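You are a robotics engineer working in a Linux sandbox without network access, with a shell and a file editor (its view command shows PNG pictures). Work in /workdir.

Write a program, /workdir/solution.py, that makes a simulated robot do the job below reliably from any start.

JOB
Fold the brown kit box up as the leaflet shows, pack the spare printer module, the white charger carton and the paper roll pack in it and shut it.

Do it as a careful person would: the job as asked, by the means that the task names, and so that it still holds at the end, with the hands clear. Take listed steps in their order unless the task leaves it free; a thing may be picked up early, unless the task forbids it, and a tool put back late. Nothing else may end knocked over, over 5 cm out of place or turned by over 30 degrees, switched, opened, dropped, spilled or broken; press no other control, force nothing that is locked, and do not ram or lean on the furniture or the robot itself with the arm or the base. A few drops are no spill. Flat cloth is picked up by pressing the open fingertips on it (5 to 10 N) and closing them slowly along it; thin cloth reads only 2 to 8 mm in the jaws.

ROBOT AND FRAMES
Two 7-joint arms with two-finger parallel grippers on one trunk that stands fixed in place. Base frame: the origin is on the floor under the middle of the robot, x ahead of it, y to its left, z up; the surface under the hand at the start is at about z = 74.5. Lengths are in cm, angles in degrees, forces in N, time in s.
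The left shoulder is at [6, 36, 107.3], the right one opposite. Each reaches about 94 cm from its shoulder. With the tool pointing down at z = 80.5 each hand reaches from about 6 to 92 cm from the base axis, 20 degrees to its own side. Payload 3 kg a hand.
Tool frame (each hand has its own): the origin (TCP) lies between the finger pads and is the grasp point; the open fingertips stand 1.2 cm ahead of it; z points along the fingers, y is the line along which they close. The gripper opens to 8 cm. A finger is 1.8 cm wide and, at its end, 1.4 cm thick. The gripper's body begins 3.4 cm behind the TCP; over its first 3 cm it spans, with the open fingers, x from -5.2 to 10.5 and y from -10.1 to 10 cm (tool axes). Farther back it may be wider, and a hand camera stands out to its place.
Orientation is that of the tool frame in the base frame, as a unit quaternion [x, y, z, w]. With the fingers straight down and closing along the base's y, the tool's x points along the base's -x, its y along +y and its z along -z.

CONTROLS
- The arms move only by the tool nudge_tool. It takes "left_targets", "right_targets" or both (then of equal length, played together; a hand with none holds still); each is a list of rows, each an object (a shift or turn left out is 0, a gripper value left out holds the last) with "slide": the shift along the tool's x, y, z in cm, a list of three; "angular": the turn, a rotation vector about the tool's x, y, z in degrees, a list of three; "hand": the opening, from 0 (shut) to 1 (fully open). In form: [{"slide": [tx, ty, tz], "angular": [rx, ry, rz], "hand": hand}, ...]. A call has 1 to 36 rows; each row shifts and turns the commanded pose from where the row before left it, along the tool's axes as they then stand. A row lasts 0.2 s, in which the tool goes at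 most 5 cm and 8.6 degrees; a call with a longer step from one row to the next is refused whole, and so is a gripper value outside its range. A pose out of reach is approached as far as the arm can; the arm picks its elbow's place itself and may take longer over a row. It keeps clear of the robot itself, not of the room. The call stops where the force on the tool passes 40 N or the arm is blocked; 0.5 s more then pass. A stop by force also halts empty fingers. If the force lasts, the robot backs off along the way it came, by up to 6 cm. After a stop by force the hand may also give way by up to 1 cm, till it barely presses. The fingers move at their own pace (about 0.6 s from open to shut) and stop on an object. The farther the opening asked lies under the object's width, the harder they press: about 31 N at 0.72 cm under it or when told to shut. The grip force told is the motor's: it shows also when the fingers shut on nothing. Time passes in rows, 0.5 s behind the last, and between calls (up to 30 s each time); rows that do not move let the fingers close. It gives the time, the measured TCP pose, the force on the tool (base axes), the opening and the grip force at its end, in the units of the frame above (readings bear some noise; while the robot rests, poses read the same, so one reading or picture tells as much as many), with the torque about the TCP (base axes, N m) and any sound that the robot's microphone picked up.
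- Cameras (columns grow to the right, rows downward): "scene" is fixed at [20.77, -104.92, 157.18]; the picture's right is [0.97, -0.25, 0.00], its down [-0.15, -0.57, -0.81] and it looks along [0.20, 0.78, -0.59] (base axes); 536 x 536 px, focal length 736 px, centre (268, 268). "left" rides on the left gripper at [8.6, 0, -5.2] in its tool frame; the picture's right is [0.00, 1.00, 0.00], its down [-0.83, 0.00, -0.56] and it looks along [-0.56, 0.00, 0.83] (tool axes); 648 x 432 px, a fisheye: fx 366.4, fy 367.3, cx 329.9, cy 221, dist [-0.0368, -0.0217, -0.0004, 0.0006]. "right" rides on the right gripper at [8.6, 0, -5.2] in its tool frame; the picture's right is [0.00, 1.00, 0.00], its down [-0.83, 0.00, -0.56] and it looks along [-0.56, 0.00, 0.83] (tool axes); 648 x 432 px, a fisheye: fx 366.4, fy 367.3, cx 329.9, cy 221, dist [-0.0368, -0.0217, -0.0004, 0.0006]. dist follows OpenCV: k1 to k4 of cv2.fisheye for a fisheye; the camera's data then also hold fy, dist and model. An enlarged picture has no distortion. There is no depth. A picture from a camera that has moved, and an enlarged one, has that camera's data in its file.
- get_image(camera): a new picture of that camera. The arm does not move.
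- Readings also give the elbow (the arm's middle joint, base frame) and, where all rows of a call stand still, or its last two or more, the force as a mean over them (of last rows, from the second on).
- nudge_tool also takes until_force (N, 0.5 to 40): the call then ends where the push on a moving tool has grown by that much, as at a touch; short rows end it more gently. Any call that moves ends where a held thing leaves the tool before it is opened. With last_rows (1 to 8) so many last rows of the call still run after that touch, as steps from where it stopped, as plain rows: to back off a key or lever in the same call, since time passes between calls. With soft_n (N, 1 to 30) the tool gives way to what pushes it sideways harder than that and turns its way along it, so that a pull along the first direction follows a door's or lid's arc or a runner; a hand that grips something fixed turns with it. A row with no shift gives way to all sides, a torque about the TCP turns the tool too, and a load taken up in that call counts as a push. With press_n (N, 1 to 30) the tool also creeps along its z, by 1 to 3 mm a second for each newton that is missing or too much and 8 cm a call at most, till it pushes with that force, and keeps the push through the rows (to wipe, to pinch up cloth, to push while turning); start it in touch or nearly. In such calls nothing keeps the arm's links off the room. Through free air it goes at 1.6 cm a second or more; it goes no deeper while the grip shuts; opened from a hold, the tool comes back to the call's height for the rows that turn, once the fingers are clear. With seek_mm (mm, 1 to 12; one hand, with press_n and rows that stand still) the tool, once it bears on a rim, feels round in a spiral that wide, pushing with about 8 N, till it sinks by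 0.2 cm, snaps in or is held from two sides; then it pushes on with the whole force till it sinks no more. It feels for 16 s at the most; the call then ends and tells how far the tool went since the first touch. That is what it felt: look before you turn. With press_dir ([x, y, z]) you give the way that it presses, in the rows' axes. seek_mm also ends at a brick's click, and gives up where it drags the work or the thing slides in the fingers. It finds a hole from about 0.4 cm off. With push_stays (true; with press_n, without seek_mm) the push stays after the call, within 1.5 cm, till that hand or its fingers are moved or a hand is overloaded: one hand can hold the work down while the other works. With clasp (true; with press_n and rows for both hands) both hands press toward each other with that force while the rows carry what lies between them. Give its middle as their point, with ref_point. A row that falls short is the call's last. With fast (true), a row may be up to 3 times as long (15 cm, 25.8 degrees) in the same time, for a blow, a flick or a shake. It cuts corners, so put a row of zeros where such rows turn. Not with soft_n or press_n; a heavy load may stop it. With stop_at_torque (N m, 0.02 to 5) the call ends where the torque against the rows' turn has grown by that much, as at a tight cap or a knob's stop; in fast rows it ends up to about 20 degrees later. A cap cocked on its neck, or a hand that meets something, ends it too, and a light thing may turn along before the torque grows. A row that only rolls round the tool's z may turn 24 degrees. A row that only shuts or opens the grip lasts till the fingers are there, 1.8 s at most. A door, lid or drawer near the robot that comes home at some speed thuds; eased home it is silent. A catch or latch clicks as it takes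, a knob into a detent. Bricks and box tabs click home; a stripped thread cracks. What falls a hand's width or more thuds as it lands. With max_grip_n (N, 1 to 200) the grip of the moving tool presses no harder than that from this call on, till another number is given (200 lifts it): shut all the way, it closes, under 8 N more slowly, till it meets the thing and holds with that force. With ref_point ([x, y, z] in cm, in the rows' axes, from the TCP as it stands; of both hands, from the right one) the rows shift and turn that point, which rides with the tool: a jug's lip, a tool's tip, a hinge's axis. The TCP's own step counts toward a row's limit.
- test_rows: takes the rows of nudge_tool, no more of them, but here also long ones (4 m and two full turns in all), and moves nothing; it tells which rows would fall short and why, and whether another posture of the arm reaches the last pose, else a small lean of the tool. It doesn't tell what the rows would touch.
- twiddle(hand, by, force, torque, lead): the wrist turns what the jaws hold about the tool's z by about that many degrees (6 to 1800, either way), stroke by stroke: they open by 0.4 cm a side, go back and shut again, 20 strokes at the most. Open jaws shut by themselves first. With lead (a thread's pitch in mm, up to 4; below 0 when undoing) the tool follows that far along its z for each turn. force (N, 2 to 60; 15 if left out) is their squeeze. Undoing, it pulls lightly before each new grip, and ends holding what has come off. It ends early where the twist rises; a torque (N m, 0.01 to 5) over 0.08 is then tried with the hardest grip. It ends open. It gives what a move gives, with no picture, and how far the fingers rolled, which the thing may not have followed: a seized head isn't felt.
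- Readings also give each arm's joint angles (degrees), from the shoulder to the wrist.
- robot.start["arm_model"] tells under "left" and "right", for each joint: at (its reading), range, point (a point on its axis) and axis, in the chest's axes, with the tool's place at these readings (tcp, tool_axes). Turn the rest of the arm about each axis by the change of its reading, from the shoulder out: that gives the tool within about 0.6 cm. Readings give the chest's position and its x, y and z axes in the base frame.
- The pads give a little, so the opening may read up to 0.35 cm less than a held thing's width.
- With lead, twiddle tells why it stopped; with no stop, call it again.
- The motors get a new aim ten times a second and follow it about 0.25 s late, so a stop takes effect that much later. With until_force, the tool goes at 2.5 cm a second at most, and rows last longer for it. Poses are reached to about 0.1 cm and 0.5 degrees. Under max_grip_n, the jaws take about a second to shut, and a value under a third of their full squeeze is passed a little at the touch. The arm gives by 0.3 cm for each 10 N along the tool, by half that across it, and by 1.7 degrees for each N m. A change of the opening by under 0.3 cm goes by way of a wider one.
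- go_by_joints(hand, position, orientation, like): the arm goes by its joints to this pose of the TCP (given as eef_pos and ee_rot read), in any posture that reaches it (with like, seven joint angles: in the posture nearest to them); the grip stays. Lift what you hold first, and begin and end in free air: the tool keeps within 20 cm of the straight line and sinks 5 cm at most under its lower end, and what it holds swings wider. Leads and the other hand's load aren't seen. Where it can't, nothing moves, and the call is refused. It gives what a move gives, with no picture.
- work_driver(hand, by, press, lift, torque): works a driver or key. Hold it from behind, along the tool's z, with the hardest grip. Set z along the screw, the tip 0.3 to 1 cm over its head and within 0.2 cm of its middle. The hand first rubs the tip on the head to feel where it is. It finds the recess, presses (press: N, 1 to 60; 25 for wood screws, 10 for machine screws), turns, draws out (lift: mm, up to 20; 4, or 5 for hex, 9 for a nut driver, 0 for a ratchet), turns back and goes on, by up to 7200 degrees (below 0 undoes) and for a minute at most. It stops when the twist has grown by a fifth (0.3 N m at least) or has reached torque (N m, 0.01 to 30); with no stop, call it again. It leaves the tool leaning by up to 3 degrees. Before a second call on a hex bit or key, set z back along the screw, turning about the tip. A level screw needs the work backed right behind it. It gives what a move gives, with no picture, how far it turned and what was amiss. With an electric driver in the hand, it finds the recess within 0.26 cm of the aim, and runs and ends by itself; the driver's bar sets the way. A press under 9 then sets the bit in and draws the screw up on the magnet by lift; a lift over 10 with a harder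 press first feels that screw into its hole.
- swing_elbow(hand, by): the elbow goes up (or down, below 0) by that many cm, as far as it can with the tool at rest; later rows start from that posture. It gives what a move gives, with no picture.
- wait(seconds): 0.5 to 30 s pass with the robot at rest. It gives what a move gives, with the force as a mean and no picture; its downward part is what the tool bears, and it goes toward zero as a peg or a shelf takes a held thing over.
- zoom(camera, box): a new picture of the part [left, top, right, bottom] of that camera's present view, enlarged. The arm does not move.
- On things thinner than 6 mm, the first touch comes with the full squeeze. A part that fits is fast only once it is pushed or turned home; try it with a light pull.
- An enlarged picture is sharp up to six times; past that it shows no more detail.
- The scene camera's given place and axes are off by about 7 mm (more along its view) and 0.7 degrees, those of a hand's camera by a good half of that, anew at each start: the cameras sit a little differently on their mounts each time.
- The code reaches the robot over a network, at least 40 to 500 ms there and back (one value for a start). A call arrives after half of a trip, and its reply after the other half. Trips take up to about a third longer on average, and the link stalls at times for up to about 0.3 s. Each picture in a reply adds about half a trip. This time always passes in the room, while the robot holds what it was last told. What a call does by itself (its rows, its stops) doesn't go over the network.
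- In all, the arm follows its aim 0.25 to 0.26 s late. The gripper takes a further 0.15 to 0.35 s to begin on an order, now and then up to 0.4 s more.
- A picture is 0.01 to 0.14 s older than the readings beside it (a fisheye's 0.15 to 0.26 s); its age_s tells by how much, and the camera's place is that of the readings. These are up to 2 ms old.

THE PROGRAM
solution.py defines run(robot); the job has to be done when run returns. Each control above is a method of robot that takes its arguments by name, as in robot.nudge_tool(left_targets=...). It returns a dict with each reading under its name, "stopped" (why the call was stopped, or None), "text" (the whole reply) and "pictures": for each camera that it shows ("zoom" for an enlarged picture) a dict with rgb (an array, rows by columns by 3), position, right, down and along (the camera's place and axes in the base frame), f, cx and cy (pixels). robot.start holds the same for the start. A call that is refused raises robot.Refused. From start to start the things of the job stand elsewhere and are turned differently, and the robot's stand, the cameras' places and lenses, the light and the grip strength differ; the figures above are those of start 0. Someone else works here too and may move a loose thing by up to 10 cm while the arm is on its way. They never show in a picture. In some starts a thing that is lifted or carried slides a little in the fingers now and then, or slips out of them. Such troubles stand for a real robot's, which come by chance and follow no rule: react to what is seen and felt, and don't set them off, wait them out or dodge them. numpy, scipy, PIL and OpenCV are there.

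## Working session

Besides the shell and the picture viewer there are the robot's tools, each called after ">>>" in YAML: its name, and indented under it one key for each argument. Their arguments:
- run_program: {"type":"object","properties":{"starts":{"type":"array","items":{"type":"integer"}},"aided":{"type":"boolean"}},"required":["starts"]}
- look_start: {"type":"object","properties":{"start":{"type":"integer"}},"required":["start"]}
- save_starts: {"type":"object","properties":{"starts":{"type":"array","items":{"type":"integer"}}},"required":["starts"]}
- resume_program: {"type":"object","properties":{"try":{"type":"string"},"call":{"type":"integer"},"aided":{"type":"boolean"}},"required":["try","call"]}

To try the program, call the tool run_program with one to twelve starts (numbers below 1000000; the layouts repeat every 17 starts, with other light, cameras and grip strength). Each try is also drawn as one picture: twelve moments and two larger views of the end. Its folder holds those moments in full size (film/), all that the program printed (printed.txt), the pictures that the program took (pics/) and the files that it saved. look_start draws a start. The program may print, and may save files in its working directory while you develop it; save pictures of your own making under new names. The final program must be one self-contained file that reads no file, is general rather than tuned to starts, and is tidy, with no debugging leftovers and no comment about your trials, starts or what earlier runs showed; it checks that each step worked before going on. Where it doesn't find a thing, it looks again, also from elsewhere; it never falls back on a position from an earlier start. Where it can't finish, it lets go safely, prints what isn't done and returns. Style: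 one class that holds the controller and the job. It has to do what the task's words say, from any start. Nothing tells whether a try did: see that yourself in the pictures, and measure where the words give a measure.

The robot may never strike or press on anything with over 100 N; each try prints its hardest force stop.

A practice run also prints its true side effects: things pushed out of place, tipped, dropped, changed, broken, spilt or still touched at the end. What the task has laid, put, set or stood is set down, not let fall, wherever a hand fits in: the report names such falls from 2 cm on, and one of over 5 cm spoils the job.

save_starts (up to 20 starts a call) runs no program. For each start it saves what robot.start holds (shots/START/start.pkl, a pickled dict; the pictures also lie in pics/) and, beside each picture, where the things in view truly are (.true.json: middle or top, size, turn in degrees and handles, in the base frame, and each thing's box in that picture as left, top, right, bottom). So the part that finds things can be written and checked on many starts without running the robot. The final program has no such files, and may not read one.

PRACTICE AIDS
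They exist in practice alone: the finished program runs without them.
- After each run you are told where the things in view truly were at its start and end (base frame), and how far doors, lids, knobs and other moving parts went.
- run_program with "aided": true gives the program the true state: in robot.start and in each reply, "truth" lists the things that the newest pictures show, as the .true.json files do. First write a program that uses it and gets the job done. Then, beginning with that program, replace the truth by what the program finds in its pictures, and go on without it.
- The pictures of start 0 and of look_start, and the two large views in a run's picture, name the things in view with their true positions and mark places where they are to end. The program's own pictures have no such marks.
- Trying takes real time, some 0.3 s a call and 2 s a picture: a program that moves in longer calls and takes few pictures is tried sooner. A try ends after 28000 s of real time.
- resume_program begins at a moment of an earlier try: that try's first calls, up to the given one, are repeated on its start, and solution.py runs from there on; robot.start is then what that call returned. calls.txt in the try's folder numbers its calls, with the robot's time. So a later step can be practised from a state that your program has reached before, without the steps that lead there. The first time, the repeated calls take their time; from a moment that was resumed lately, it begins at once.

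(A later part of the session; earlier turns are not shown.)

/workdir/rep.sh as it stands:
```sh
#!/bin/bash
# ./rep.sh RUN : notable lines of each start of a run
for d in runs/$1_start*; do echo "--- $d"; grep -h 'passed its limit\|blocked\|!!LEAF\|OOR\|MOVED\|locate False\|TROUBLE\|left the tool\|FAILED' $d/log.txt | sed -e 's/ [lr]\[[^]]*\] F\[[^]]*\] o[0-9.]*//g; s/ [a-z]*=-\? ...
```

>>> run_program:
  starts: [17,19,20,22,29,30]
  aided: true

```text
start 17: the program ran to its end; ended at 886 s after 386 calls; force stops 1, the hardest at 40 N; side effects: none; picture: runs/072_start17/film.png
truly, at the start (base frame, cm): brown kit box middle [42.0, -9.6, 74.6], turned 175.0 degrees; spare printer module middle [67.0, 12.7, 76.1], turned 109.0 degrees; brown kit box inside top [42.0, -9.8, 74.8], turned 175.0 degrees; white charger carton middle [32.3, 21.2, 75.9], turned -143.0 degrees; paper roll pack middle [46.4, 25.9, 76.0], turned 125.0 degrees; brown kit box left back ear middle [53.3, -21.1, 74.6], turned to 0.0 degrees (shut 90.0, open 0.0); brown kit box left side middle [54.2, -10.7, 74.6], turned to 0.0 degrees (shut 90.0, open 0.0); brown kit box back wall middle [41.1, -20.1, 74.6], turned to -0.0 degrees (shut 90.0, open 0.0); brown kit box left lid wing middle [51.4, -31.3, 74.6], turned to 0.0 degrees (shut 90.0, open 0.0); leaflet middle [75.0, -16.0, 87.8], turned -83.0 degrees; brown kit box lid middle [40.3, -30.0, 74.6], turned to 0.0 degrees (shut 90.0, open 0.0); brown kit box left front ear middle [55.1, -0.2, 74.6], turned to -0.0 degrees (shut 90.0, open 0.0); brown kit box lid flap middle [39.5, -39.4, 74.6], turned to 0.0 degrees (shut 90.0, open 0.0); brown kit box right back ear middle [29.0, -18.9, 74.6], turned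 to 0.0 degrees (shut 90.0, open 0.0); brown kit box front wall middle [43.0, 0.8, 74.6], turned to -0.0 degrees (shut 90.0, open 0.0); brown kit box right lid wing middle [29.1, -29.3, 74.6], turned to 0.0 degrees (shut 90.0, open 0.0)
truly, at the end (base frame, cm): brown kit box middle [50.8, -1.6, 74.6], turned 178.0 degrees; spare printer module middle [45.5, -0.4, 76.4], turned 178.0 degrees; long card divider middle [44.8, -70.5, 77.0], turned 0.0 degrees; brown kit box wall top middle [51.0, 6.0, 79.7], turned to 91.3 degrees (shut 90.0, open 0.0); brown kit box front wall middle [51.0, 6.3, 77.2], turned to 89.4 degrees (shut 90.0, open 0.0); brown kit box inner wall middle [51.0, 5.6, 77.2], turned to 87.9 degrees (shut 90.0, open 0.0); brown kit box lid flap middle [51.0, 5.1, 77.0], turned to 84.8 degrees (shut 90.0, open 0.0); short card divider middle [44.8, -75.0, 77.0], turned 0.0 degrees; divider holder middle [44.8, -75.0, 75.4], turned -90.0 degrees; brown kit box right side middle [41.1, -1.3, 77.2], turned to 90.2 degrees (shut 90.0, open 0.0); brown kit box lid middle [50.8, -2.3, 79.4], turned to 94.9 degrees (shut 90.0, open 0.0); short card divider middle [44.8, -79.5, 77.0], turned 0.0 degrees; brown kit box right lid wing middle [41.6, -1.8, 77.4], turned to 89.5 degrees (shut 90.0, open 0.0); brown kit box left side middle [60.4, -1.9, 77.2], turned to 89.7 degrees (shut 90.0, open 0.0)
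truly, parts that move: brown kit box left back ear turns from 90 (shut) to 0 (open) degrees: 0 at the start, -49.6 to 145.1 on the way, 89.5 at the end; brown kit box left side turns from 90 (shut) to 0 (open) degrees: 0 at the start, 0 to 152.2 on the way, 89.7 at the end; brown kit box back wall turns from 90 (shut) to 0 (open) degrees: -0 at the start, -8.9 to 90.5 on the way, 87.7 at the end; brown kit box left lid wing turns from 90 (shut) to 0 (open) degrees: 0 at the start, 0 to 166.2 on the way, 92.5 at the end; brown kit box lid turns from 90 (shut) to 0 (open) degrees: 0 at the start, -0.6 to 94.9 on the way, 94.9 at the end; brown kit box left front ear turns from 90 (shut) to 0 (open) degrees: -0 at the start, -50 to 155.8 on the way, 89.6 at the end; brown kit box lid flap turns from 90 (shut) to 0 (open) degrees: 0 at the start, 0 to 111.1 on the way, 84.8 at the end; brown kit box right back ear turns from 90 (shut) to 0 (open) degrees: 0 at the start, -53 to 153.9 on the way, 89.5 at the end
fold the back wall: did not take
pack the printer module: stopped in row 2 (left hand): the force on the tool passed its limit at 40 N (the readings are from after the stop); the commanded pose is now the measured one
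The box is folded, packed and shut.

start 19: the program ran to its end; ended at 863 s after 381 calls; force stops 0; side effects: none; picture: runs/072_start19/film.png
truly, at the start (base frame, cm): brown kit box middle [48.6, -14.1, 74.6], turned 167.0 degrees; spare printer module middle [54.5, 13.3, 76.1], turned 167.0 degrees; brown kit box inside top [48.5, -14.3, 74.8], turned 167.0 degrees; white charger carton middle [31.6, 4.3, 75.9], turned 112.0 degrees; paper roll pack middle [42.6, 13.5, 76.0], turned -54.0 degrees; brown kit box back wall middle [46.3, -24.4, 74.6], turned to -0.0 degrees (shut 90.0, open 0.0); brown kit box left side middle [60.5, -16.8, 74.6], turned to 0.0 degrees (shut 90.0, open 0.0); brown kit box left back ear middle [58.2, -27.0, 74.6], turned to 0.0 degrees (shut 90.0, open 0.0); brown kit box right side middle [36.7, -11.5, 74.6], turned to 0.0 degrees (shut 90.0, open 0.0); brown kit box right back ear middle [34.4, -21.6, 74.6], turned to 0.0 degrees (shut 90.0, open 0.0); leaflet middle [73.0, -26.8, 87.8], turned -95.0 degrees; brown kit box inner wall middle [52.2, 1.7, 74.6], turned to -0.0 degrees (shut 90.0, open 0.0); brown kit box front wall middle [50.9, -3.9, 74.6], turned to -0.0 degrees (shut 90.0, open 0.0); brown kit box lid middle [44.1, -34.1, 74.6], turned to 0.0 degrees (shut 90.0, open 0.0); brown kit box wall top middle [51.5, -1.1, 74.6], turned to -0.0 degrees (shut 90.0, open 0.0); brown kit box left lid wing middle [54.9, -36.8, 74.6], turned to 0.0 degrees (shut 90.0, open 0.0)
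truly, at the end (base frame, cm): brown kit box middle [50.3, -1.7, 74.6], turned 177.0 degrees; spare printer module middle [45.4, -0.1, 76.4], turned 177.0 degrees; brown kit box wall top middle [50.8, 5.9, 79.8], turned to 88.9 degrees (shut 90.0, open 0.0); brown kit box right front ear middle [44.0, 6.2, 77.2], turned to 89.6 degrees (shut 90.0, open 0.0); brown kit box front wall middle [50.8, 6.2, 77.2], turned to 89.4 degrees (shut 90.0, open 0.0); brown kit box inner wall middle [50.7, 5.5, 77.3], turned to 90.4 degrees (shut 90.0, open 0.0); brown kit box lid flap middle [50.7, 5.0, 77.0], turned to 84.8 degrees (shut 90.0, open 0.0); brown kit box right side middle [40.7, -1.2, 77.2], turned to 89.8 degrees (shut 90.0, open 0.0); brown kit box lid middle [50.3, -2.4, 79.4], turned to 94.9 degrees (shut 90.0, open 0.0); brown kit box right lid wing middle [41.2, -1.7, 77.4], turned to 91.7 degrees (shut 90.0, open 0.0); leaflet middle [73.0, -26.8, 87.8], turned -95.0 degrees; long card divider middle [44.8, -80.5, 77.0], turned 0.0 degrees; brown kit box left side middle [60.0, -2.3, 77.2], turned to 89.7 degrees (shut 90.0, open 0.0); short card divider middle [44.8, -85.0, 77.0], turned 0.0 degrees
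truly, parts that move: brown kit box back wall turns from 90 (shut) to 0 (open) degrees: -0 at the start, -8.1 to 90.5 on the way, 87.7 at the end; brown kit box left side turns from 90 (shut) to 0 (open) degrees: 0 at the start, 0 to 153.1 on the way, 89.7 at the end; brown kit box left back ear turns from 90 (shut) to 0 (open) degrees: 0 at the start, -51.9 to 150.7 on the way, 89.5 at the end; brown kit box right side turns from 90 (shut) to 0 (open) degrees: 0 at the start, 0 to 152.3 on the way, 89.8 at the end; brown kit box right back ear turns from 90 (shut) to 0 (open) degrees: 0 at the start, -50.2 to 155.4 on the way, 89.5 at the end; brown kit box inner wall turns from 90 (shut) to 0 (open) degrees: -0 at the start, -0 to 109.4 on the way, 90.4 at the end; brown kit box front wall turns from 90 (shut) to 0 (open) degrees: -0 at the start, -0 to 90.6 on the way, 89.4 at the end; brown kit box lid turns from 90 (shut) to 0 (open) degrees: 0 at the start, -0.6 to 94.9 on the way, 94.9 at the end
The box is folded, packed and shut.

start 20: the program ran to its end; ended at 820 s after 342 calls; force stops 0; side effects: none; picture: runs/072_start20/film.png
truly, at the start (base frame, cm): brown kit box middle [60.0, -9.9, 74.6], turned 175.0 degrees; spare printer module middle [67.6, 24.9, 76.1], turned 148.0 degrees; brown kit box inside top [60.0, -10.0, 74.8], turned 175.0 degrees; white charger carton middle [50.9, 13.4, 75.9], turned -171.0 degrees; paper roll pack middle [42.6, 27.2, 76.0], turned 110.0 degrees; brown kit box back wall middle [59.1, -20.3, 74.6], turned to -0.0 degrees (shut 90.0, open 0.0); brown kit box left back ear middle [71.3, -21.3, 74.6], turned to 0.0 degrees (shut 90.0, open 0.0); brown kit box left side middle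 [72.2, -10.9, 74.6], turned to 0.0 degrees (shut 90.0, open 0.0); leaflet middle [88.6, -10.8, 87.8], turned -78.0 degrees; brown kit box lid middle [58.3, -30.2, 74.6], turned to 0.0 degrees (shut 90.0, open 0.0); brown kit box left lid wing middle [69.4, -31.5, 74.6], turned to 0.0 degrees (shut 90.0, open 0.0); brown kit box right back ear middle [47.0, -19.3, 74.6], turned to 0.0 degrees (shut 90.0, open 0.0); brown kit box front wall middle [60.9, 0.6, 74.6], turned to -0.0 degrees (shut 90.0, open 0.0); brown kit box right side middle [47.8, -8.9, 74.6], turned to 0.0 degrees (shut 90.0, open 0.0); brown kit box left front ear middle [73.0, -0.4, 74.6], turned to -0.0 degrees (shut 90.0, open 0.0); brown kit box right lid wing middle [47.2, -29.6, 74.6], turned to 0.0 degrees (shut 90.0, open 0.0)
truly, at the end (base frame, cm): brown kit box middle [50.0, -1.3, 74.6], turned 177.0 degrees; spare printer module middle [45.6, 0.5, 76.4], turned 177.0 degrees; brown kit box wall top middle [50.4, 6.3, 79.7], turned to 91.1 degrees (shut 90.0, open 0.0); brown kit box right front ear middle [43.7, 6.6, 77.2], turned to 89.6 degrees (shut 90.0, open 0.0); brown kit box front wall middle [50.4, 6.6, 77.2], turned to 89.4 degrees (shut 90.0, open 0.0); brown kit box inner wall middle [50.4, 5.9, 77.2], turned to 88.1 degrees (shut 90.0, open 0.0); long card divider middle [54.8, -70.5, 77.0], turned 0.0 degrees; brown kit box lid flap middle [50.4, 5.4, 77.0], turned to 85.0 degrees (shut 90.0, open 0.0); short card divider middle [54.8, -75.0, 77.0], turned 0.0 degrees; divider holder middle [54.8, -75.0, 75.4], turned -90.0 degrees; brown kit box right side middle [40.4, -0.8, 77.2], turned to 89.8 degrees (shut 90.0, open 0.0); brown kit box lid middle [50.0, -2.0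, 79.4], turned to 94.7 degrees (shut 90.0, open 0.0); brown kit box right lid wing middle [40.9, -1.3, 77.5], turned to 91.8 degrees (shut 90.0, open 0.0); short card divider middle [54.8, -79.5, 77.0], turned 0.0 degrees; brown kit box left side middle [59.6, -1.8, 77.2], turned to 90.1 degrees (shut 90.0, open 0.0)
truly, parts that move: brown kit box back wall turns from 90 (shut) to 0 (open) degrees: -0 at the start, -5.6 to 90.5 on the way, 87.7 at the end; brown kit box left back ear turns from 90 (shut) to 0 (open) degrees: 0 at the start, -50.4 to 152.5 on the way, 89.5 at the end; brown kit box left side turns from 90 (shut) to 0 (open) degrees: 0 at the start, 0 to 152.5 on the way, 90.1 at the end; brown kit box lid turns from 90 (shut) to 0 (open) degrees: 0 at the start, -0.6 to 94.7 on the way, 94.7 at the end; brown kit box left lid wing turns from 90 (shut) to 0 (open) degrees: 0 at the start, 0 to 163 on the way, 90.9 at the end; brown kit box right back ear turns from 90 (shut) to 0 (open) degrees: 0 at the start, -50.5 to 153.7 on the way, 89.5 at the end; brown kit box front wall turns from 90 (shut) to 0 (open) degrees: -0 at the start, -0 to 90.5 on the way, 89.4 at the end; brown kit box right side turns from 90 (shut) to 0 (open) degrees: 0 at the start, -0.5 to 152.3 on the way, 89.8 at the end
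The box is folded, packed and shut.

start 22: the program ran to its end; ended at 736 s after 316 calls; force stops 0; side effects: none; picture: runs/072_start22/film.png
truly, at the start (base frame, cm): brown kit box middle [48.4, -15.5, 74.6], turned -179.0 degrees; spare printer module middle [61.4, 11.8, 76.1], turned -77.0 degrees; brown kit box inside top [48.4, -15.6, 74.8], turned -179.0 degrees; white charger carton middle [47.5, 15.0, 75.9], turned 87.0 degrees; paper roll pack middle [49.7, 26.7, 76.0], turned 41.0 degrees; leaflet middle [78.9, -21.0, 87.8], turned -97.0 degrees; brown kit box left back ear middle [60.8, -25.6, 74.6], turned to 0.0 degrees (shut 90.0, open 0.0); brown kit box left lid wing middle [60.0, -35.9, 74.6], turned to 0.0 degrees (shut 90.0, open 0.0); brown kit box back wall middle [48.6, -25.9, 74.6], turned to -0.0 degrees (shut 90.0, open 0.0); brown kit box lid middle [48.9, -35.9, 74.6], turned to 0.0 degrees (shut 90.0, open 0.0); brown kit box left side middle [60.6, -15.1, 74.6], turned to 0.0 degrees (shut 90.0, open 0.0); brown kit box lid flap middle [49.1, -45.4, 74.6], turned to 0.0 degrees (shut 90.0, open 0.0); brown kit box inner wall middle [48.0, 0.7, 74.6], turned to -0.0 degrees (shut 90.0, open 0.0); brown kit box wall top middle [48.0, -2.1, 74.6], turned to -0.0 degrees (shut 90.0, open 0.0); brown kit box right lid wing middle [37.7, -36.5, 74.6], turned to 0.0 degrees (shut 90.0, open 0.0); brown kit box left front ear middle [60.3, -4.7, 74.6], turned to -0.0 degrees (shut 90.0, open 0.0)
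truly, at the end (base frame, cm): brown kit box middle [50.0, -1.8, 74.6], turned 176.0 degrees; spare printer module middle [45.1, -0.3, 76.4], turned -6.0 degrees; brown kit box inside top [50.0, -1.9, 74.8], turned 176.0 degrees; white charger carton middle [47.5, 15.0, 75.9], turned 87.0 degrees; paper roll pack middle [49.7, 26.7, 76.0], turned 41.0 degrees; brown kit box lid flap middle [47.9, -30.4, 77.9], turned to 57.5 degrees (shut 90.0, open 0.0); brown kit box wall top middle [50.6, 5.8, 79.8], turned to 85.3 degrees (shut 90.0, open 0.0); long card divider middle [49.8, -70.5, 77.0], turned 0.0 degrees; brown kit box right front ear middle [43.9, 6.3, 77.2], turned to 89.6 degrees (shut 90.0, open 0.0); brown kit box front wall middle [50.6, 6.1, 77.2], turned to 89.5 degrees (shut 90.0, open 0.0); brown kit box inner wall middle [50.5, 5.4, 77.3], turned to 93.9 degrees (shut 90.0, open 0.0); brown kit box right lid wing middle [39.4, -21.6, 77.3], turned to 93.2 degrees (shut 90.0, open 0.0); short card divider middle [49.8, -75.0, 77.0], turned 0.0 degrees; brown kit box lid middle [48.5, -22.1, 75.4], turned to 5.4 degrees (shut 90.0, open 0.0); brown kit box left front ear middle [57.3, 5.3, 77.2], turned to 89.6 degrees (shut 90.0, open 0.0); brown kit box left lid wing middle [57.7, -22.9, 77.3], turned to 90.4 degrees (shut 90.0, open 0.0)
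truly, parts that move: brown kit box left back ear turns from 90 (shut) to 0 (open) degrees: 0 at the start, -51.6 to 149.5 on the way, 84.1 at the end; brown kit box left lid wing turns from 90 (shut) to 0 (open) degrees: 0 at the start, 0 to 160 on the way, 90.4 at the end; brown kit box back wall turns from 90 (shut) to 0 (open) degrees: -0 at the start, -8.4 to 90.5 on the way, 0 at the end; brown kit box lid turns from 90 (shut) to 0 (open) degrees: 0 at the start, -0.6 to 28.5 on the way, 5.4 at the end; brown kit box left side turns from 90 (shut) to 0 (open) degrees: 0 at the start, 0 to 153 on the way, 89.9 at the end; brown kit box lid flap turns from 90 (shut) to 0 (open) degrees: 0 at the start, 0 to 113.6 on the way, 57.5 at the end; brown kit box inner wall turns from 90 (shut) to 0 (open) degrees: -0 at the start, -0 to 108.9 on the way, 93.9 at the end; brown kit box wall top turns from 90 (shut) to 0 (open) degrees: -0 at the start, -0 to 98.2 on the way, 85.3 at the end
pack the printer module: the printer module is no longer where it was seen
pack the printer module: did not take
pack the printer module: the printer module is no longer where it was seen
pack the printer module: the printer module is no longer where it was seen
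#315 the printer module FAILED [-0.13  0.05 -0.49] 
Not done: pack the printer module; pack the charger carton; pack the paper roll pack; shut the lid.

start 29: the program ran to its end; ended at 893 s after 382 calls; force stops 0; side effects: none; picture: runs/072_start29/film.png
truly, at the start (base frame, cm): brown kit box middle [44.4, -19.6, 74.6], turned -159.0 degrees; spare printer module middle [49.7, 20.7, 76.1], turned -163.0 degrees; brown kit box inside top [44.5, -19.8, 74.8], turned -159.0 degrees; white charger carton middle [46.7, 6.9, 75.9], turned 42.0 degrees; paper roll pack middle [33.2, 6.4, 76.0], turned -97.0 degrees; brown kit box left side middle [55.8, -15.2, 74.6], turned to 0.0 degrees (shut 90.0, open 0.0); brown kit box left back ear middle [59.6, -24.9, 74.6], turned to 0.0 degrees (shut 90.0, open 0.0); brown kit box back wall middle [48.3, -29.4, 74.6], turned to -0.0 degrees (shut 90.0, open 0.0); leaflet middle [76.0, -12.1, 87.8], turned -71.0 degrees; brown kit box left front ear middle [52.0, -5.4, 74.6], turned to -0.0 degrees (shut 90.0, open 0.0); brown kit box left lid wing middle [62.4, -34.9, 74.6], turned to 0.0 degrees (shut 90.0, open 0.0); brown kit box front wall middle [40.6, -9.9, 74.6], turned to -0.0 degrees (shut 90.0, open 0.0); brown kit box lid middle [51.9, -38.7, 74.6], turned to 0.0 degrees (shut 90.0, open 0.0); brown kit box wall top middle [39.6, -7.2, 74.6], turned to -0.0 degrees (shut 90.0, open 0.0); brown kit box right side middle [33.1, -24.1, 74.6], turned to 0.0 degrees (shut 90.0, open 0.0); brown kit box right back ear middle [36.9, -33.8, 74.6], turned to 0.0 degrees (shut 90.0, open 0.0)
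truly, at the end (base frame, cm): brown kit box middle [47.6, -1.6, 74.6], turned 176.0 degrees; spare printer module middle [43.2, 0.0, 76.4], turned 177.0 degrees; brown kit box wall top middle [48.1, 6.0, 79.8], turned to 85.6 degrees (shut 90.0, open 0.0); brown kit box right front ear middle [41.3, 6.4, 77.2], turned to 89.6 degrees (shut 90.0, open 0.0); brown kit box front wall middle [48.1, 6.3, 77.2], turned to 89.5 degrees (shut 90.0, open 0.0); brown kit box inner wall middle [48.0, 5.6, 77.3], turned to 93.6 degrees (shut 90.0, open 0.0); brown kit box lid flap middle [48.0, 5.2, 77.1], turned to 85.3 degrees (shut 90.0, open 0.0); long card divider middle [44.8, -75.5, 77.0], turned 0.0 degrees; brown kit box lid middle [47.6, -2.3, 79.5], turned to 94.5 degrees (shut 90.0, open 0.0); brown kit box right side middle [38.0, -1.0, 77.2], turned to 89.6 degrees (shut 90.0, open 0.0); brown kit box right lid wing middle [38.5, -1.5, 77.5], turned to 92.4 degrees (shut 90.0, open 0.0); short card divider middle [44.8, -80.0, 77.0], turned 0.0 degrees; divider holder middle [44.8, -80.0, 75.4], turned -90.0 degrees; brown kit box left side middle [57.2, -2.2, 77.2], turned to 90.4 degrees (shut 90.0, open 0.0); short card divider middle [44.8, -84.5, 77.0], turned 0.0 degrees; brown kit box back wall middle [47.1, -9.6, 77.2], turned to 87.7 degrees (shut 90.0, open 0.0)
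truly, parts that move: brown kit box left side turns from 90 (shut) to 0 (open) degrees: 0 at the start, 0 to 153.3 on the way, 90.4 at the end; brown kit box left back ear turns from 90 (shut) to 0 (open) degrees: 0 at the start, -53.3 to 153 on the way, 89.5 at the end; brown kit box back wall turns from 90 (shut) to 0 (open) degrees: -0 at the start, -7.1 to 90.5 on the way, 87.7 at the end; brown kit box left front ear turns from 90 (shut) to 0 (open) degrees: -0 at the start, -53.8 to 154.5 on the way, 89.6 at the end; brown kit box left lid wing turns from 90 (shut) to 0 (open) degrees: 0 at the start, 0 to 164.6 on the way, 92.8 at the end; brown kit box front wall turns from 90 (shut) to 0 (open) degrees: -0 at the start, -0 to 90.5 on the way, 89.5 at the end; brown kit box lid turns from 90 (shut) to 0 (open) degrees: 0 at the start, -0.6 to 94.5 on the way, 94.5 at the end; brown kit box wall top turns from 90 (shut) to 0 (open) degrees: -0 at the start, -0.1 to 98.3 on the way, 85.6 at the end
The box is folded, packed and shut.

start 30: the program ran to its end; ended at 936 s after 370 calls; force stops 0; side effects: none; picture: runs/072_start30/film.png
truly, at the start (base frame, cm): brown kit box middle [44.2, -18.6, 74.6], turned 171.0 degrees; spare printer module middle [66.5, -0.6, 76.1], turned 25.0 degrees; brown kit box inside top [44.1, -18.8, 74.8], turned 171.0 degrees; white charger carton middle [46.8, 7.3, 75.9], turned 166.0 degrees; paper roll pack middle [42.3, 20.1, 76.0], turned -91.0 degrees; leaflet middle [72.5, -34.2, 87.8], turned -108.0 degrees; marker pen middle [81.8, 12.0, 75.4], turned 160.0 degrees; brown kit box left back ear middle [54.6, -30.8, 74.6], turned to 0.0 degrees (shut 90.0, open 0.0); brown kit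 box left lid wing middle [51.9, -40.8, 74.6], turned to 0.0 degrees (shut 90.0, open 0.0); brown kit box left side middle [56.2, -20.5, 74.6], turned to 0.0 degrees (shut 90.0, open 0.0); brown kit box back wall middle [42.5, -28.9, 74.6], turned to -0.0 degrees (shut 90.0, open 0.0); brown kit box lid middle [40.9, -38.8, 74.6], turned to 0.0 degrees (shut 90.0, open 0.0); brown kit box inner wall middle [46.7, -2.6, 74.6], turned to -0.0 degrees (shut 90.0, open 0.0); brown kit box left front ear middle [57.9, -10.1, 74.6], turned to -0.0 degrees (shut 90.0, open 0.0); brown kit box wall top middle [46.3, -5.4, 74.6], turned to -0.0 degrees (shut 90.0, open 0.0); brown kit box lid flap middle [39.4, -48.1, 74.6], turned to 0.0 degrees (shut 90.0, open 0.0)
truly, at the end (base frame, cm): brown kit box middle [50.4, -1.4, 74.6], turned 178.0 degrees; spare printer module middle [45.5, -0.1, 76.4], turned -2.0 degrees; brown kit box wall top middle [50.7, 6.2, 79.8], turned to 89.2 degrees (shut 90.0, open 0.0); brown kit box front wall middle [50.7, 6.5, 77.2], turned to 89.4 degrees (shut 90.0, open 0.0); brown kit box inner wall middle [50.7, 5.8, 77.3], turned to 90.0 degrees (shut 90.0, open 0.0); brown kit box lid flap middle [50.7, 5.3, 77.0], turned to 85.1 degrees (shut 90.0, open 0.0); leaflet middle [72.5, -34.2, 87.8], turned -108.0 degrees; brown kit box right side middle [40.8, -1.0, 77.2], turned to 90.6 degrees (shut 90.0, open 0.0); brown kit box lid middle [50.3, -2.1, 79.4], turned to 94.6 degrees (shut 90.0, open 0.0); brown kit box right lid wing middle [41.2, -1.5, 77.5], turned to 92.3 degrees (shut 90.0, open 0.0); long card divider middle [44.8, -80.5, 77.0], turned 0.0 degrees; brown kit box left side middle [60.0, -1.9, 77.2], turned to 89.7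 degrees (shut 90.0, open 0.0); short card divider middle [44.8, -85.0, 77.0], turned 0.0 degrees
truly, parts that move: brown kit box left back ear turns from 90 (shut) to 0 (open) degrees: 0 at the start, -48.5 to 149.7 on the way, 89.5 at the end; brown kit box left lid wing turns from 90 (shut) to 0 (open) degrees: 0 at the start, 0 to 163.7 on the way, 91.8 at the end; brown kit box left side turns from 90 (shut) to 0 (open) degrees: 0 at the start, 0 to 152 on the way, 89.7 at the end; brown kit box back wall turns from 90 (shut) to 0 (open) degrees: -0 at the start, -7.3 to 90.5 on the way, 87.7 at the end; brown kit box lid turns from 90 (shut) to 0 (open) degrees: 0 at the start, -0.6 to 94.7 on the way, 94.6 at the end; brown kit box inner wall turns from 90 (shut) to 0 (open) degrees: -0 at the start, -0 to 109.4 on the way, 90 at the end; brown kit box left front ear turns from 90 (shut) to 0 (open) degrees: -0 at the start, -49.3 to 152.8 on the way, 89.6 at the end; brown kit box wall top turns from 90 (shut) to 0 (open) degrees: -0 at the start, -0 to 98.1 on the way, 89.2 at the end
clear the work area: the printer module is no longer where it was seen
The box is folded, packed and shut.
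```

```bash
cd /workdir; ls; ./rep.sh 072; grep -n 'find printer\|shift printer' runs/072_start22/log.txt | head -50
```

```text
base.py
e1.py
exp.sh
exp_ears.py
exp_sides.py
kin.py
l2.sh
last.sh
lg.sh
main.py
maps.py
mk.sh
ortho.py
pics
rep.sh
runs
shots
solution.py
src
src_063
src_066
src_068
src_071
start0
steps.py
steps_ok_055.py
sub.py
t_col.py
t_find.py
t_hov.py
t_hov2.py
t_lay.py
t_loc.py
t_mod.py
t_see.py
--- runs/072_start17
#295 692 relax<release  FSl40 
 TROUBLE "solution.py", line 285, in go | "solution.py", line 242, in move | raise RuntimeError(stopped) | RuntimeError: stopped i
--- runs/072_start19
--- runs/072_start20
#144 337 fold_front_wall<attempt  touch 
--- runs/072_start22
 locate False [49.99 -1.79 -4.17] share 0.31
#269 650 pick<pack  MOVED r module[ 4.5 -3.2 0. ]t0
#270 651 pick<pack  MOVED r module[ 1. -0.6 0. ]t0
 TROUBLE "solution.py", line 1272, in pack | "solution.py", line 814, in pick | raise RuntimeError(f'the {name} is no longer where
 locate False [49.79 -1.78 -4.37] share 0.81
 TROUBLE "solution.py", line 1272, in pack | "solution.py", line 814, in pick | raise RuntimeError(f'the {name} is no longer where
 TROUBLE "solution.py", line 1272, in pack | "solution.py", line 814, in pick | raise RuntimeError(f'the {name} is no longer where
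 #315 the printer module FAILED [-0.13 0.05 -0.49] |
--- runs/072_start29
--- runs/072_start30
 TROUBLE "solution.py", line 870, in put_aside | "solution.py", line 814, in pick | raise RuntimeError(f'the {name} is no longer w
 locate False [50.28 -1.79 -3.26] share 0.45
21:   find printer module [ 61.71  11.76 104.5 ] true [([61.4, 11.8, 76.1], -77.0, 0)]
24:   find printer module [ 61.59  11.8  103.36] true [([61.4, 11.8, 76.1], -77.0, 0)]
28:   shift printer module [-0.08 -0.2   0.42] true [array([-0.19,  0.  ])]
42:   find printer module [62.13 14.99  0.19] true [([62.2, 15.0, 76.1], 1.0, 0)]
324:   find printer module [ 62.2   14.94 179.89] true [([62.2, 15.0, 76.1], 1.0, 0)]
328:   shift printer module [inf inf inf] true [array([ 5.5 , -3.74])]
338:   find printer module [67.71 11.17 11.95] true [([67.7, 11.2, 76.1], 11.0, 0)]
341:   find printer module [67.89 11.07 12.14] true [([67.7, 11.2, 76.1], 11.0, 0)]
345:   shift printer module [ 0.05  0.14 -2.6 ] true [array([-0.19,  0.13])]
360:   find printer module [ 45.16  -0.28 173.48] true [([45.1, -0.3, 76.4], -6.0, 0)]
364:   shift printer module [ 1.31 -0.11 80.82] true [array([-0.06, -0.02])]
375:   find printer module [45.21 -0.35 -6.48] true [([45.1, -0.3, 76.4], -6.0, 0)]
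379:   shift printer module [  1.27   0.38 -83.  ] true [array([-0.11,  0.05])]
```

```bash
cd /workdir; wc -l src/*.py; cat src/a_head.py; cat mk.sh rep.sh l2.sh sub.py
```

```text
  183 src/a_head.py
  202 src/b_ctl.py
  277 src/c_see.py
  742 src/d_job.py
   83 src/dev.py
 1487 total
"""Folds the kit box as its leaflet shows, packs three things in it and shuts it.

Lengths are in cm, angles in degrees, forces in N. The box frame has its origin on the table under
the middle of the box's floor; Y points to the front wall and X to the far side, away from the robot.
"""
from types import SimpleNamespace

import cv2
import numpy as np
from scipy.ndimage import map_coordinates
from scipy.optimize import least_squares, minimize
from scipy.spatial.transform import Rotation

X, Y, UP = np.eye(3)
DOWN = -UP
TABLE = 74.5
HANDS = ('left', 'right')

# The robot, with points of the hand in its tool frame.
SHOULDER = {'left': np.array([6., 36.]), 'right': np.array([6., -36.])}
LEAST_HEADING = {'left': -45., 'right': 70.}  # where each wrist's range of camera headings begins
TIP = np.array([0, 0, 1.2])
BACK_CORNER = np.array([-.9, 0, 1.2])  # the fingertips' edge away from the camera
CAMERA_CORNER = np.array([.9, 0, 1.2])
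CAMERA = np.array([8.6, 0, -5.2])
CAMERA_AXES = np.array([[0, 1, 0], [-.8272, 0, -.562], [-.562, 0, .8272]]).T
HAND_OUTLINE = np.array([(x, y, -3.4) for x in (-3, 3) for y in (-10.1, 10.1)] + [(10.5, -2, -3.4), (10.5, 2, -3.4)]
                        + [(x, y, -18) for x in (-6, 6) for y in (-6, 6)])
WIDEST = 8.

# The blank, lying flat: each panel's parent, a point of its crease, its outward direction, its outline.
CARD = .28
PANELS = {
    'floor': (None, None, None, [(-9.65, -7.88), (9.65, -7.88), (9.65, 7.88), (-9.65, 7.88)]),
    'front wall': ('floor', (0, 7.88), Y, [(-9.75, 7.88), (9.75, 7.88), (9.75, 13), (-9.75, 13)]),
    'wall top': ('front wall', (0, 13), Y, [(-9.35, 13), (9.35, 13), (9.35, 13.7), (-9.35, 13.7)]),
    'inner wall': ('wall top', (0, 13.7), Y, [(-9.35, 13.7), (9.35, 13.7), (9.1, 18.65), (-9.1, 18.65)]),
    'back wall': ('floor', (0, -7.88), -Y, [(-9.65, -7.88), (9.65, -7.88), (9.65, -13.05), (-9.65, -13.05)]),
    'lid': ('back wall', (0, -13.05), -Y, [(-9.2, -13.05), (9.2, -13.05), (9.2, -27.85), (-9.2, -27.85)]),
    'flap': ('lid', (0, -27.85), -Y, [(-8.7, -27.85), (8.7, -27.85), (7.5, -32.15), (-7.5, -32.15)]),
}
SIDES = {'near': -1, 'far': 1}
ENDS = {'back': -1, 'front': 1}
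for _side, _x in SIDES.items():
    PANELS[f'{_side} side'] = ('floor', (9.66 * _x, 0), X * _x, np.multiply(
        [(9.66, -7.7), (14.7, -7.7), (14.7, 7.7), (9.66, 7.7)], (_x, 1)))
    PANELS[f'{_side} wing'] = ('lid', (9.2 * _x, 0), X * _x, np.multiply(
        [(9.2, -13.7), (10, -13.9), (10.9, -14.5), (11.8, -15.5), (12.7, -16.9), (13.45, -18.4),
         (13.45, -25.6), (9.2, -27.25)], (_x, 1)))
    PANELS[f'{_side} tab'] = ('inner wall', (0, 18.65), Y, np.multiply(
        [(3.6, 18.65), (7, 18.65), (6.8, 18.95), (3.8, 18.95)], (_x, 1)))
    for _end, _y in ENDS.items():
        PANELS[f'{_side} {_end} ear'] = (f'{_side} side', (0, 7.55 * _y), Y * _y, np.multiply(
            [(9.95, 7.55), (14.55, 7.55), (14.55, 11.6), (13.55, 13.55), (9.95, 13.55)], (_x, _y)))

# What is packed: size (the jaws close across its second figure), by how much it looks smaller, place in
# the box, how far off its middle it is gripped, and how far the fingertips reach down its sides.
MODULE, CARTON, ROLLS = 'printer module', 'charger carton', 'paper roll pack'
THINGS = {
    MODULE: SimpleNamespace(size=(7.1, 5.6, 3.2), slimmer=(.8, .7, .1), place=(-4.7, 1.25), off=0., depth=1.6),
    CARTON: SimpleNamespace(size=(7., 4.5, 2.8), slimmer=(0, 0, 0), place=(0., -4.3), off=.6, depth=1.5),
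    ROLLS: SimpleNamespace(size=(6., 5.7, 3.), slimmer=(0, 0, 0), place=(5.1, 1.2), off=0., depth=1.9),
}

# The places (x, y, heading) at which both arms can work on the box without meeting each other,
# with the points of the box frame that card or hands reach there on the leaflet's side.
STATIONS = {
    'near side': ((42, -10, -5), [(15.5, 13.5, 0), (15.5, -13.5, 0), (14.5, -25.6, 0)]),
    'far side': ((42, -16, -8), [(26.2, -3.5, 2.6), (26.2, -7.5, 2.6), (15.5, 13.5, 0), (14.5, -25.6, 0)]),
    'far front ear': ((42, -16, -8), [(24.2, 18, 4), (21.4, 20.8, 4), (24.8, 7.1, 5.3), (14.5, -25.6, 0)]),
    'walls': ((42, -16, -8), [(10.5, 19, 0), (14, -13.5, 0), (14.5, -25.6, 0)]),
    'far back ear': ((42, -16, -8), [(25.4, -9, 7.2), (25.4, -15, 7.2), (14.5, -25.6, 0)]),
    'far wing': ((43, -8, -5), [(21.2, -19, 0), (21.2, -25, 0), (11, 8, 0)]),
    'lid': ((50, -2, -5), [(11.5, 8, 0), (12.5, -8, 0), (12.5, -36, 0)]),
}
LEAFLET_SLOPE = .65  # how far its face leans back for each cm of height

# Pictures are redrawn as maps of the table's plane, with a colour class for each cell.
CELL = .125
UNSEEN, MAT, BROWN, PALE, GREEN, BLUE, YELLOW, RED, DARK = range(9)


def unit(vector):
    return np.asarray(vector, float) / np.linalg.norm(vector)


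def cos_sin(angle):
    return np.cos(np.radians(angle)), np.sin(np.radians(angle))


def level(heading):
    """The level unit vector with this heading."""
    return np.array([*cos_sin(heading), 0.])


def upright(angle):
    """The unit vector of the YZ plane that is raised from Y by this angle."""
    return np.array([0., *cos_sin(angle)])


def turn(axis, angle):
    return Rotation.from_rotvec(unit(axis) * angle, degrees=True).as_matrix()


def pointing_down(camera, toward=X, lean=0.):
    """Tool axes with the fingers down and the camera on the given side, the hand leant toward a side."""
    return turn(np.cross(UP, toward), lean) @ np.column_stack([camera, np.cross(DOWN, camera), DOWN])


def rows_along(start, way, step, swing):
    """Rows of nudge_tool along a list of (position, axes[, opening]), each with where it leads."""
    (position, axes), rows = start, []
    for goal, goal_axes, *opening in way:
        spin = Rotation.from_matrix(axes.T @ goal_axes).as_rotvec(degrees=True)
        count = max(1, int(np.ceil(max(np.linalg.norm(goal - position) / step, np.linalg.norm(spin) / swing))))
        shift = (goal - position) / count
        for _ in range(count):
            row = {'slide': (axes.T @ shift).tolist(), 'angular': (spin / count).tolist()}
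            if opening:
                row['hand'] = float(np.clip(opening[0] / WIDEST, 0, 1))
            position = position + shift
            axes = axes @ Rotation.from_rotvec(spin / count, degrees=True).as_matrix()
            rows.append((row, position, axes, *opening))
    return rows


def project(picture, rays):
    """Pixels of a fisheye picture for rays given in the camera's axes."""
    radius = np.maximum(np.hypot(rays[..., 0], rays[..., 1]), 1e-9)
    angle = np.arctan2(radius, rays[..., 2])
    scale = angle * np.polyval([*picture['dist'][::-1], 1], angle ** 2) / radius
    return np.stack([picture['cx'] - .5 + picture['f'] * rays[..., 0] * scale,
                     picture['cy'] - .5 + picture['fy'] * rays[..., 1] * scale], -1).astype(np.float32)


def shadow(points, eye):
    """Where points seem to lie on the table as seen from the eye."""
    return eye[:2] + (points[..., :2] - eye[:2]) * (eye[2] - TABLE) / (eye[2] - points[..., 2:])


def placed(points, place):
    """Base coordinates of points of a body that stands on the table at (x, y, heading)."""
    return np.asarray(points, float) @ turn(UP, place[2]).T + [place[0], place[1], TABLE]


def folded(folds):
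    """Each panel's rotation and shift from its flat position, for the given crease angles.

    The roll-over goes with the front wall, which only stands upright once it is locked.
    """
    frames = {}
    folds = {**folds, 'wall top': np.interp(folds['front wall'], (10, 50, 80), (0, 40, 81)),
             'inner wall': np.interp(folds['front wall'], (50, 80), (0, 99))}
    for name, (parent, crease, outward, _) in PANELS.items():
        if parent is None:
            frames[name] = np.eye(3), np.zeros(3)
            continue
        axes, shift = frames[parent]
        hinge, bend = np.array([*crease, CARD / 2]), turn(np.cross(outward, UP), folds[name])
        frames[name] = axes @ bend, shift + axes @ (hinge - bend @ hinge)
    return frames


def prism(outline, height):
    return np.array([[(*corner, z) for corner in outline] for z in (0, height)], float)


def body_of(name, margin=0.):
    """The corners of a convex body that looks like this thing, standing at the origin."""
    length, width, height = np.subtract(THINGS[name].size, THINGS[name].slimmer) + (2 * margin, 2 * margin, 0)
    if name != ROLLS:
        return prism([(x * length / 2, y * width / 2) for x in (-1, 1) for y in (-1, 1)], height)
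    return np.array([(x * (length - height + height * np.sin(t)) / 2, y * width / 2, height / 2 * (1 + np.cos(t)))
                     for x in (-1, 1) for y in (-1, 1) for t in np.linspace(0, np.pi, 7)])


def disc_mean(mask, radius):
    """The share of set cells within this radius of each cell."""
    size = 2 * int(radius / CELL) + 1
    disc = cv2.getStructuringElement(cv2.MORPH_ELLIPSE, (size, size)).astype(np.float32)
    return cv2.filter2D(mask.astype(np.float32), -1, disc / disc.sum())


#!/bin/bash
# ./mk.sh final | ./mk.sh [run call] ; env STOP, V
cd /workdir; cat src/a_head.py src/b_ctl.py src/c_see.py src/d_job.py > solution.py
if [ "$1" != final ]; then
  if [ -n "$1" ]; then S=$(base64 -w0 runs/$1/state_$2.pkl); else S=""; fi
  echo "STATE='$S'; OFFSET=${2:-0}; STOP='$STOP'; VERBOSE=${V:-0}" >> solution.py; cat src/dev.py >> solution.py
fi
python3 -c "import ast;ast.parse(open('solution.py').read())"
#!/bin/bash
# ./rep.sh RUN : notable lines of each start of a run
for d in runs/$1_start*; do echo "--- $d"; grep -h 'passed its limit\|blocked\|!!LEAF\|OOR\|MOVED\|locate False\|TROUBLE\|left the tool\|FAILED' $d/log.txt | sed -e 's/ [lr]\[[^]]*\] F\[[^]]*\] o[0-9.]*//g; s/ [a-z]*=-\?[0-9]*//g; s/:[0-9]*<\([a-z_]*\):[0-9]*/<\1/; s/STOP stopped in row \([0-9]*\) (\([lr]\)[a-z]* hand): the force on the tool passed its limit at \([0-9]*\) N[^!M]*/FS\2\3 /; s/STOP stopped[^!M]*/touch /; s/  */ /g; s/box\[[^]]*\] -\?[0-9]*//' | cut -c1-${W:-130}; done
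#!/bin/bash
W=${W:-300} ./lg.sh "$@" | sed -e 's/fw=90 //; s/[lr]fe=\(89\|90\) //g; s/[lr]s=\(89\|90\) //g; s/wt=8.//; s/iw=9. //; s/:[0-9]*<[a-z_]*:[0-9]*//; s/box\[-\?0\.[012]\? -\?0\.[012]\? 0.[12]\] -\?[01] //'
def sub(f,a,b):
    s=open(f).read(); assert s.count(a)==1,(f,a[:80],s.count(a)); open(f,'w').write(s.replace(a,b))
def between(f,a,b,new):
    s=open(f).read(); assert s.count(a)==1,(f,a,s.count(a)); i=s.index(a); j=s.index(b,i); open(f,'w').write(s[:i]+new+s[j:])
A,B,S,J='src/a_head.py','src/b_ctl.py','src/c_see.py','src/d_job.py'
```

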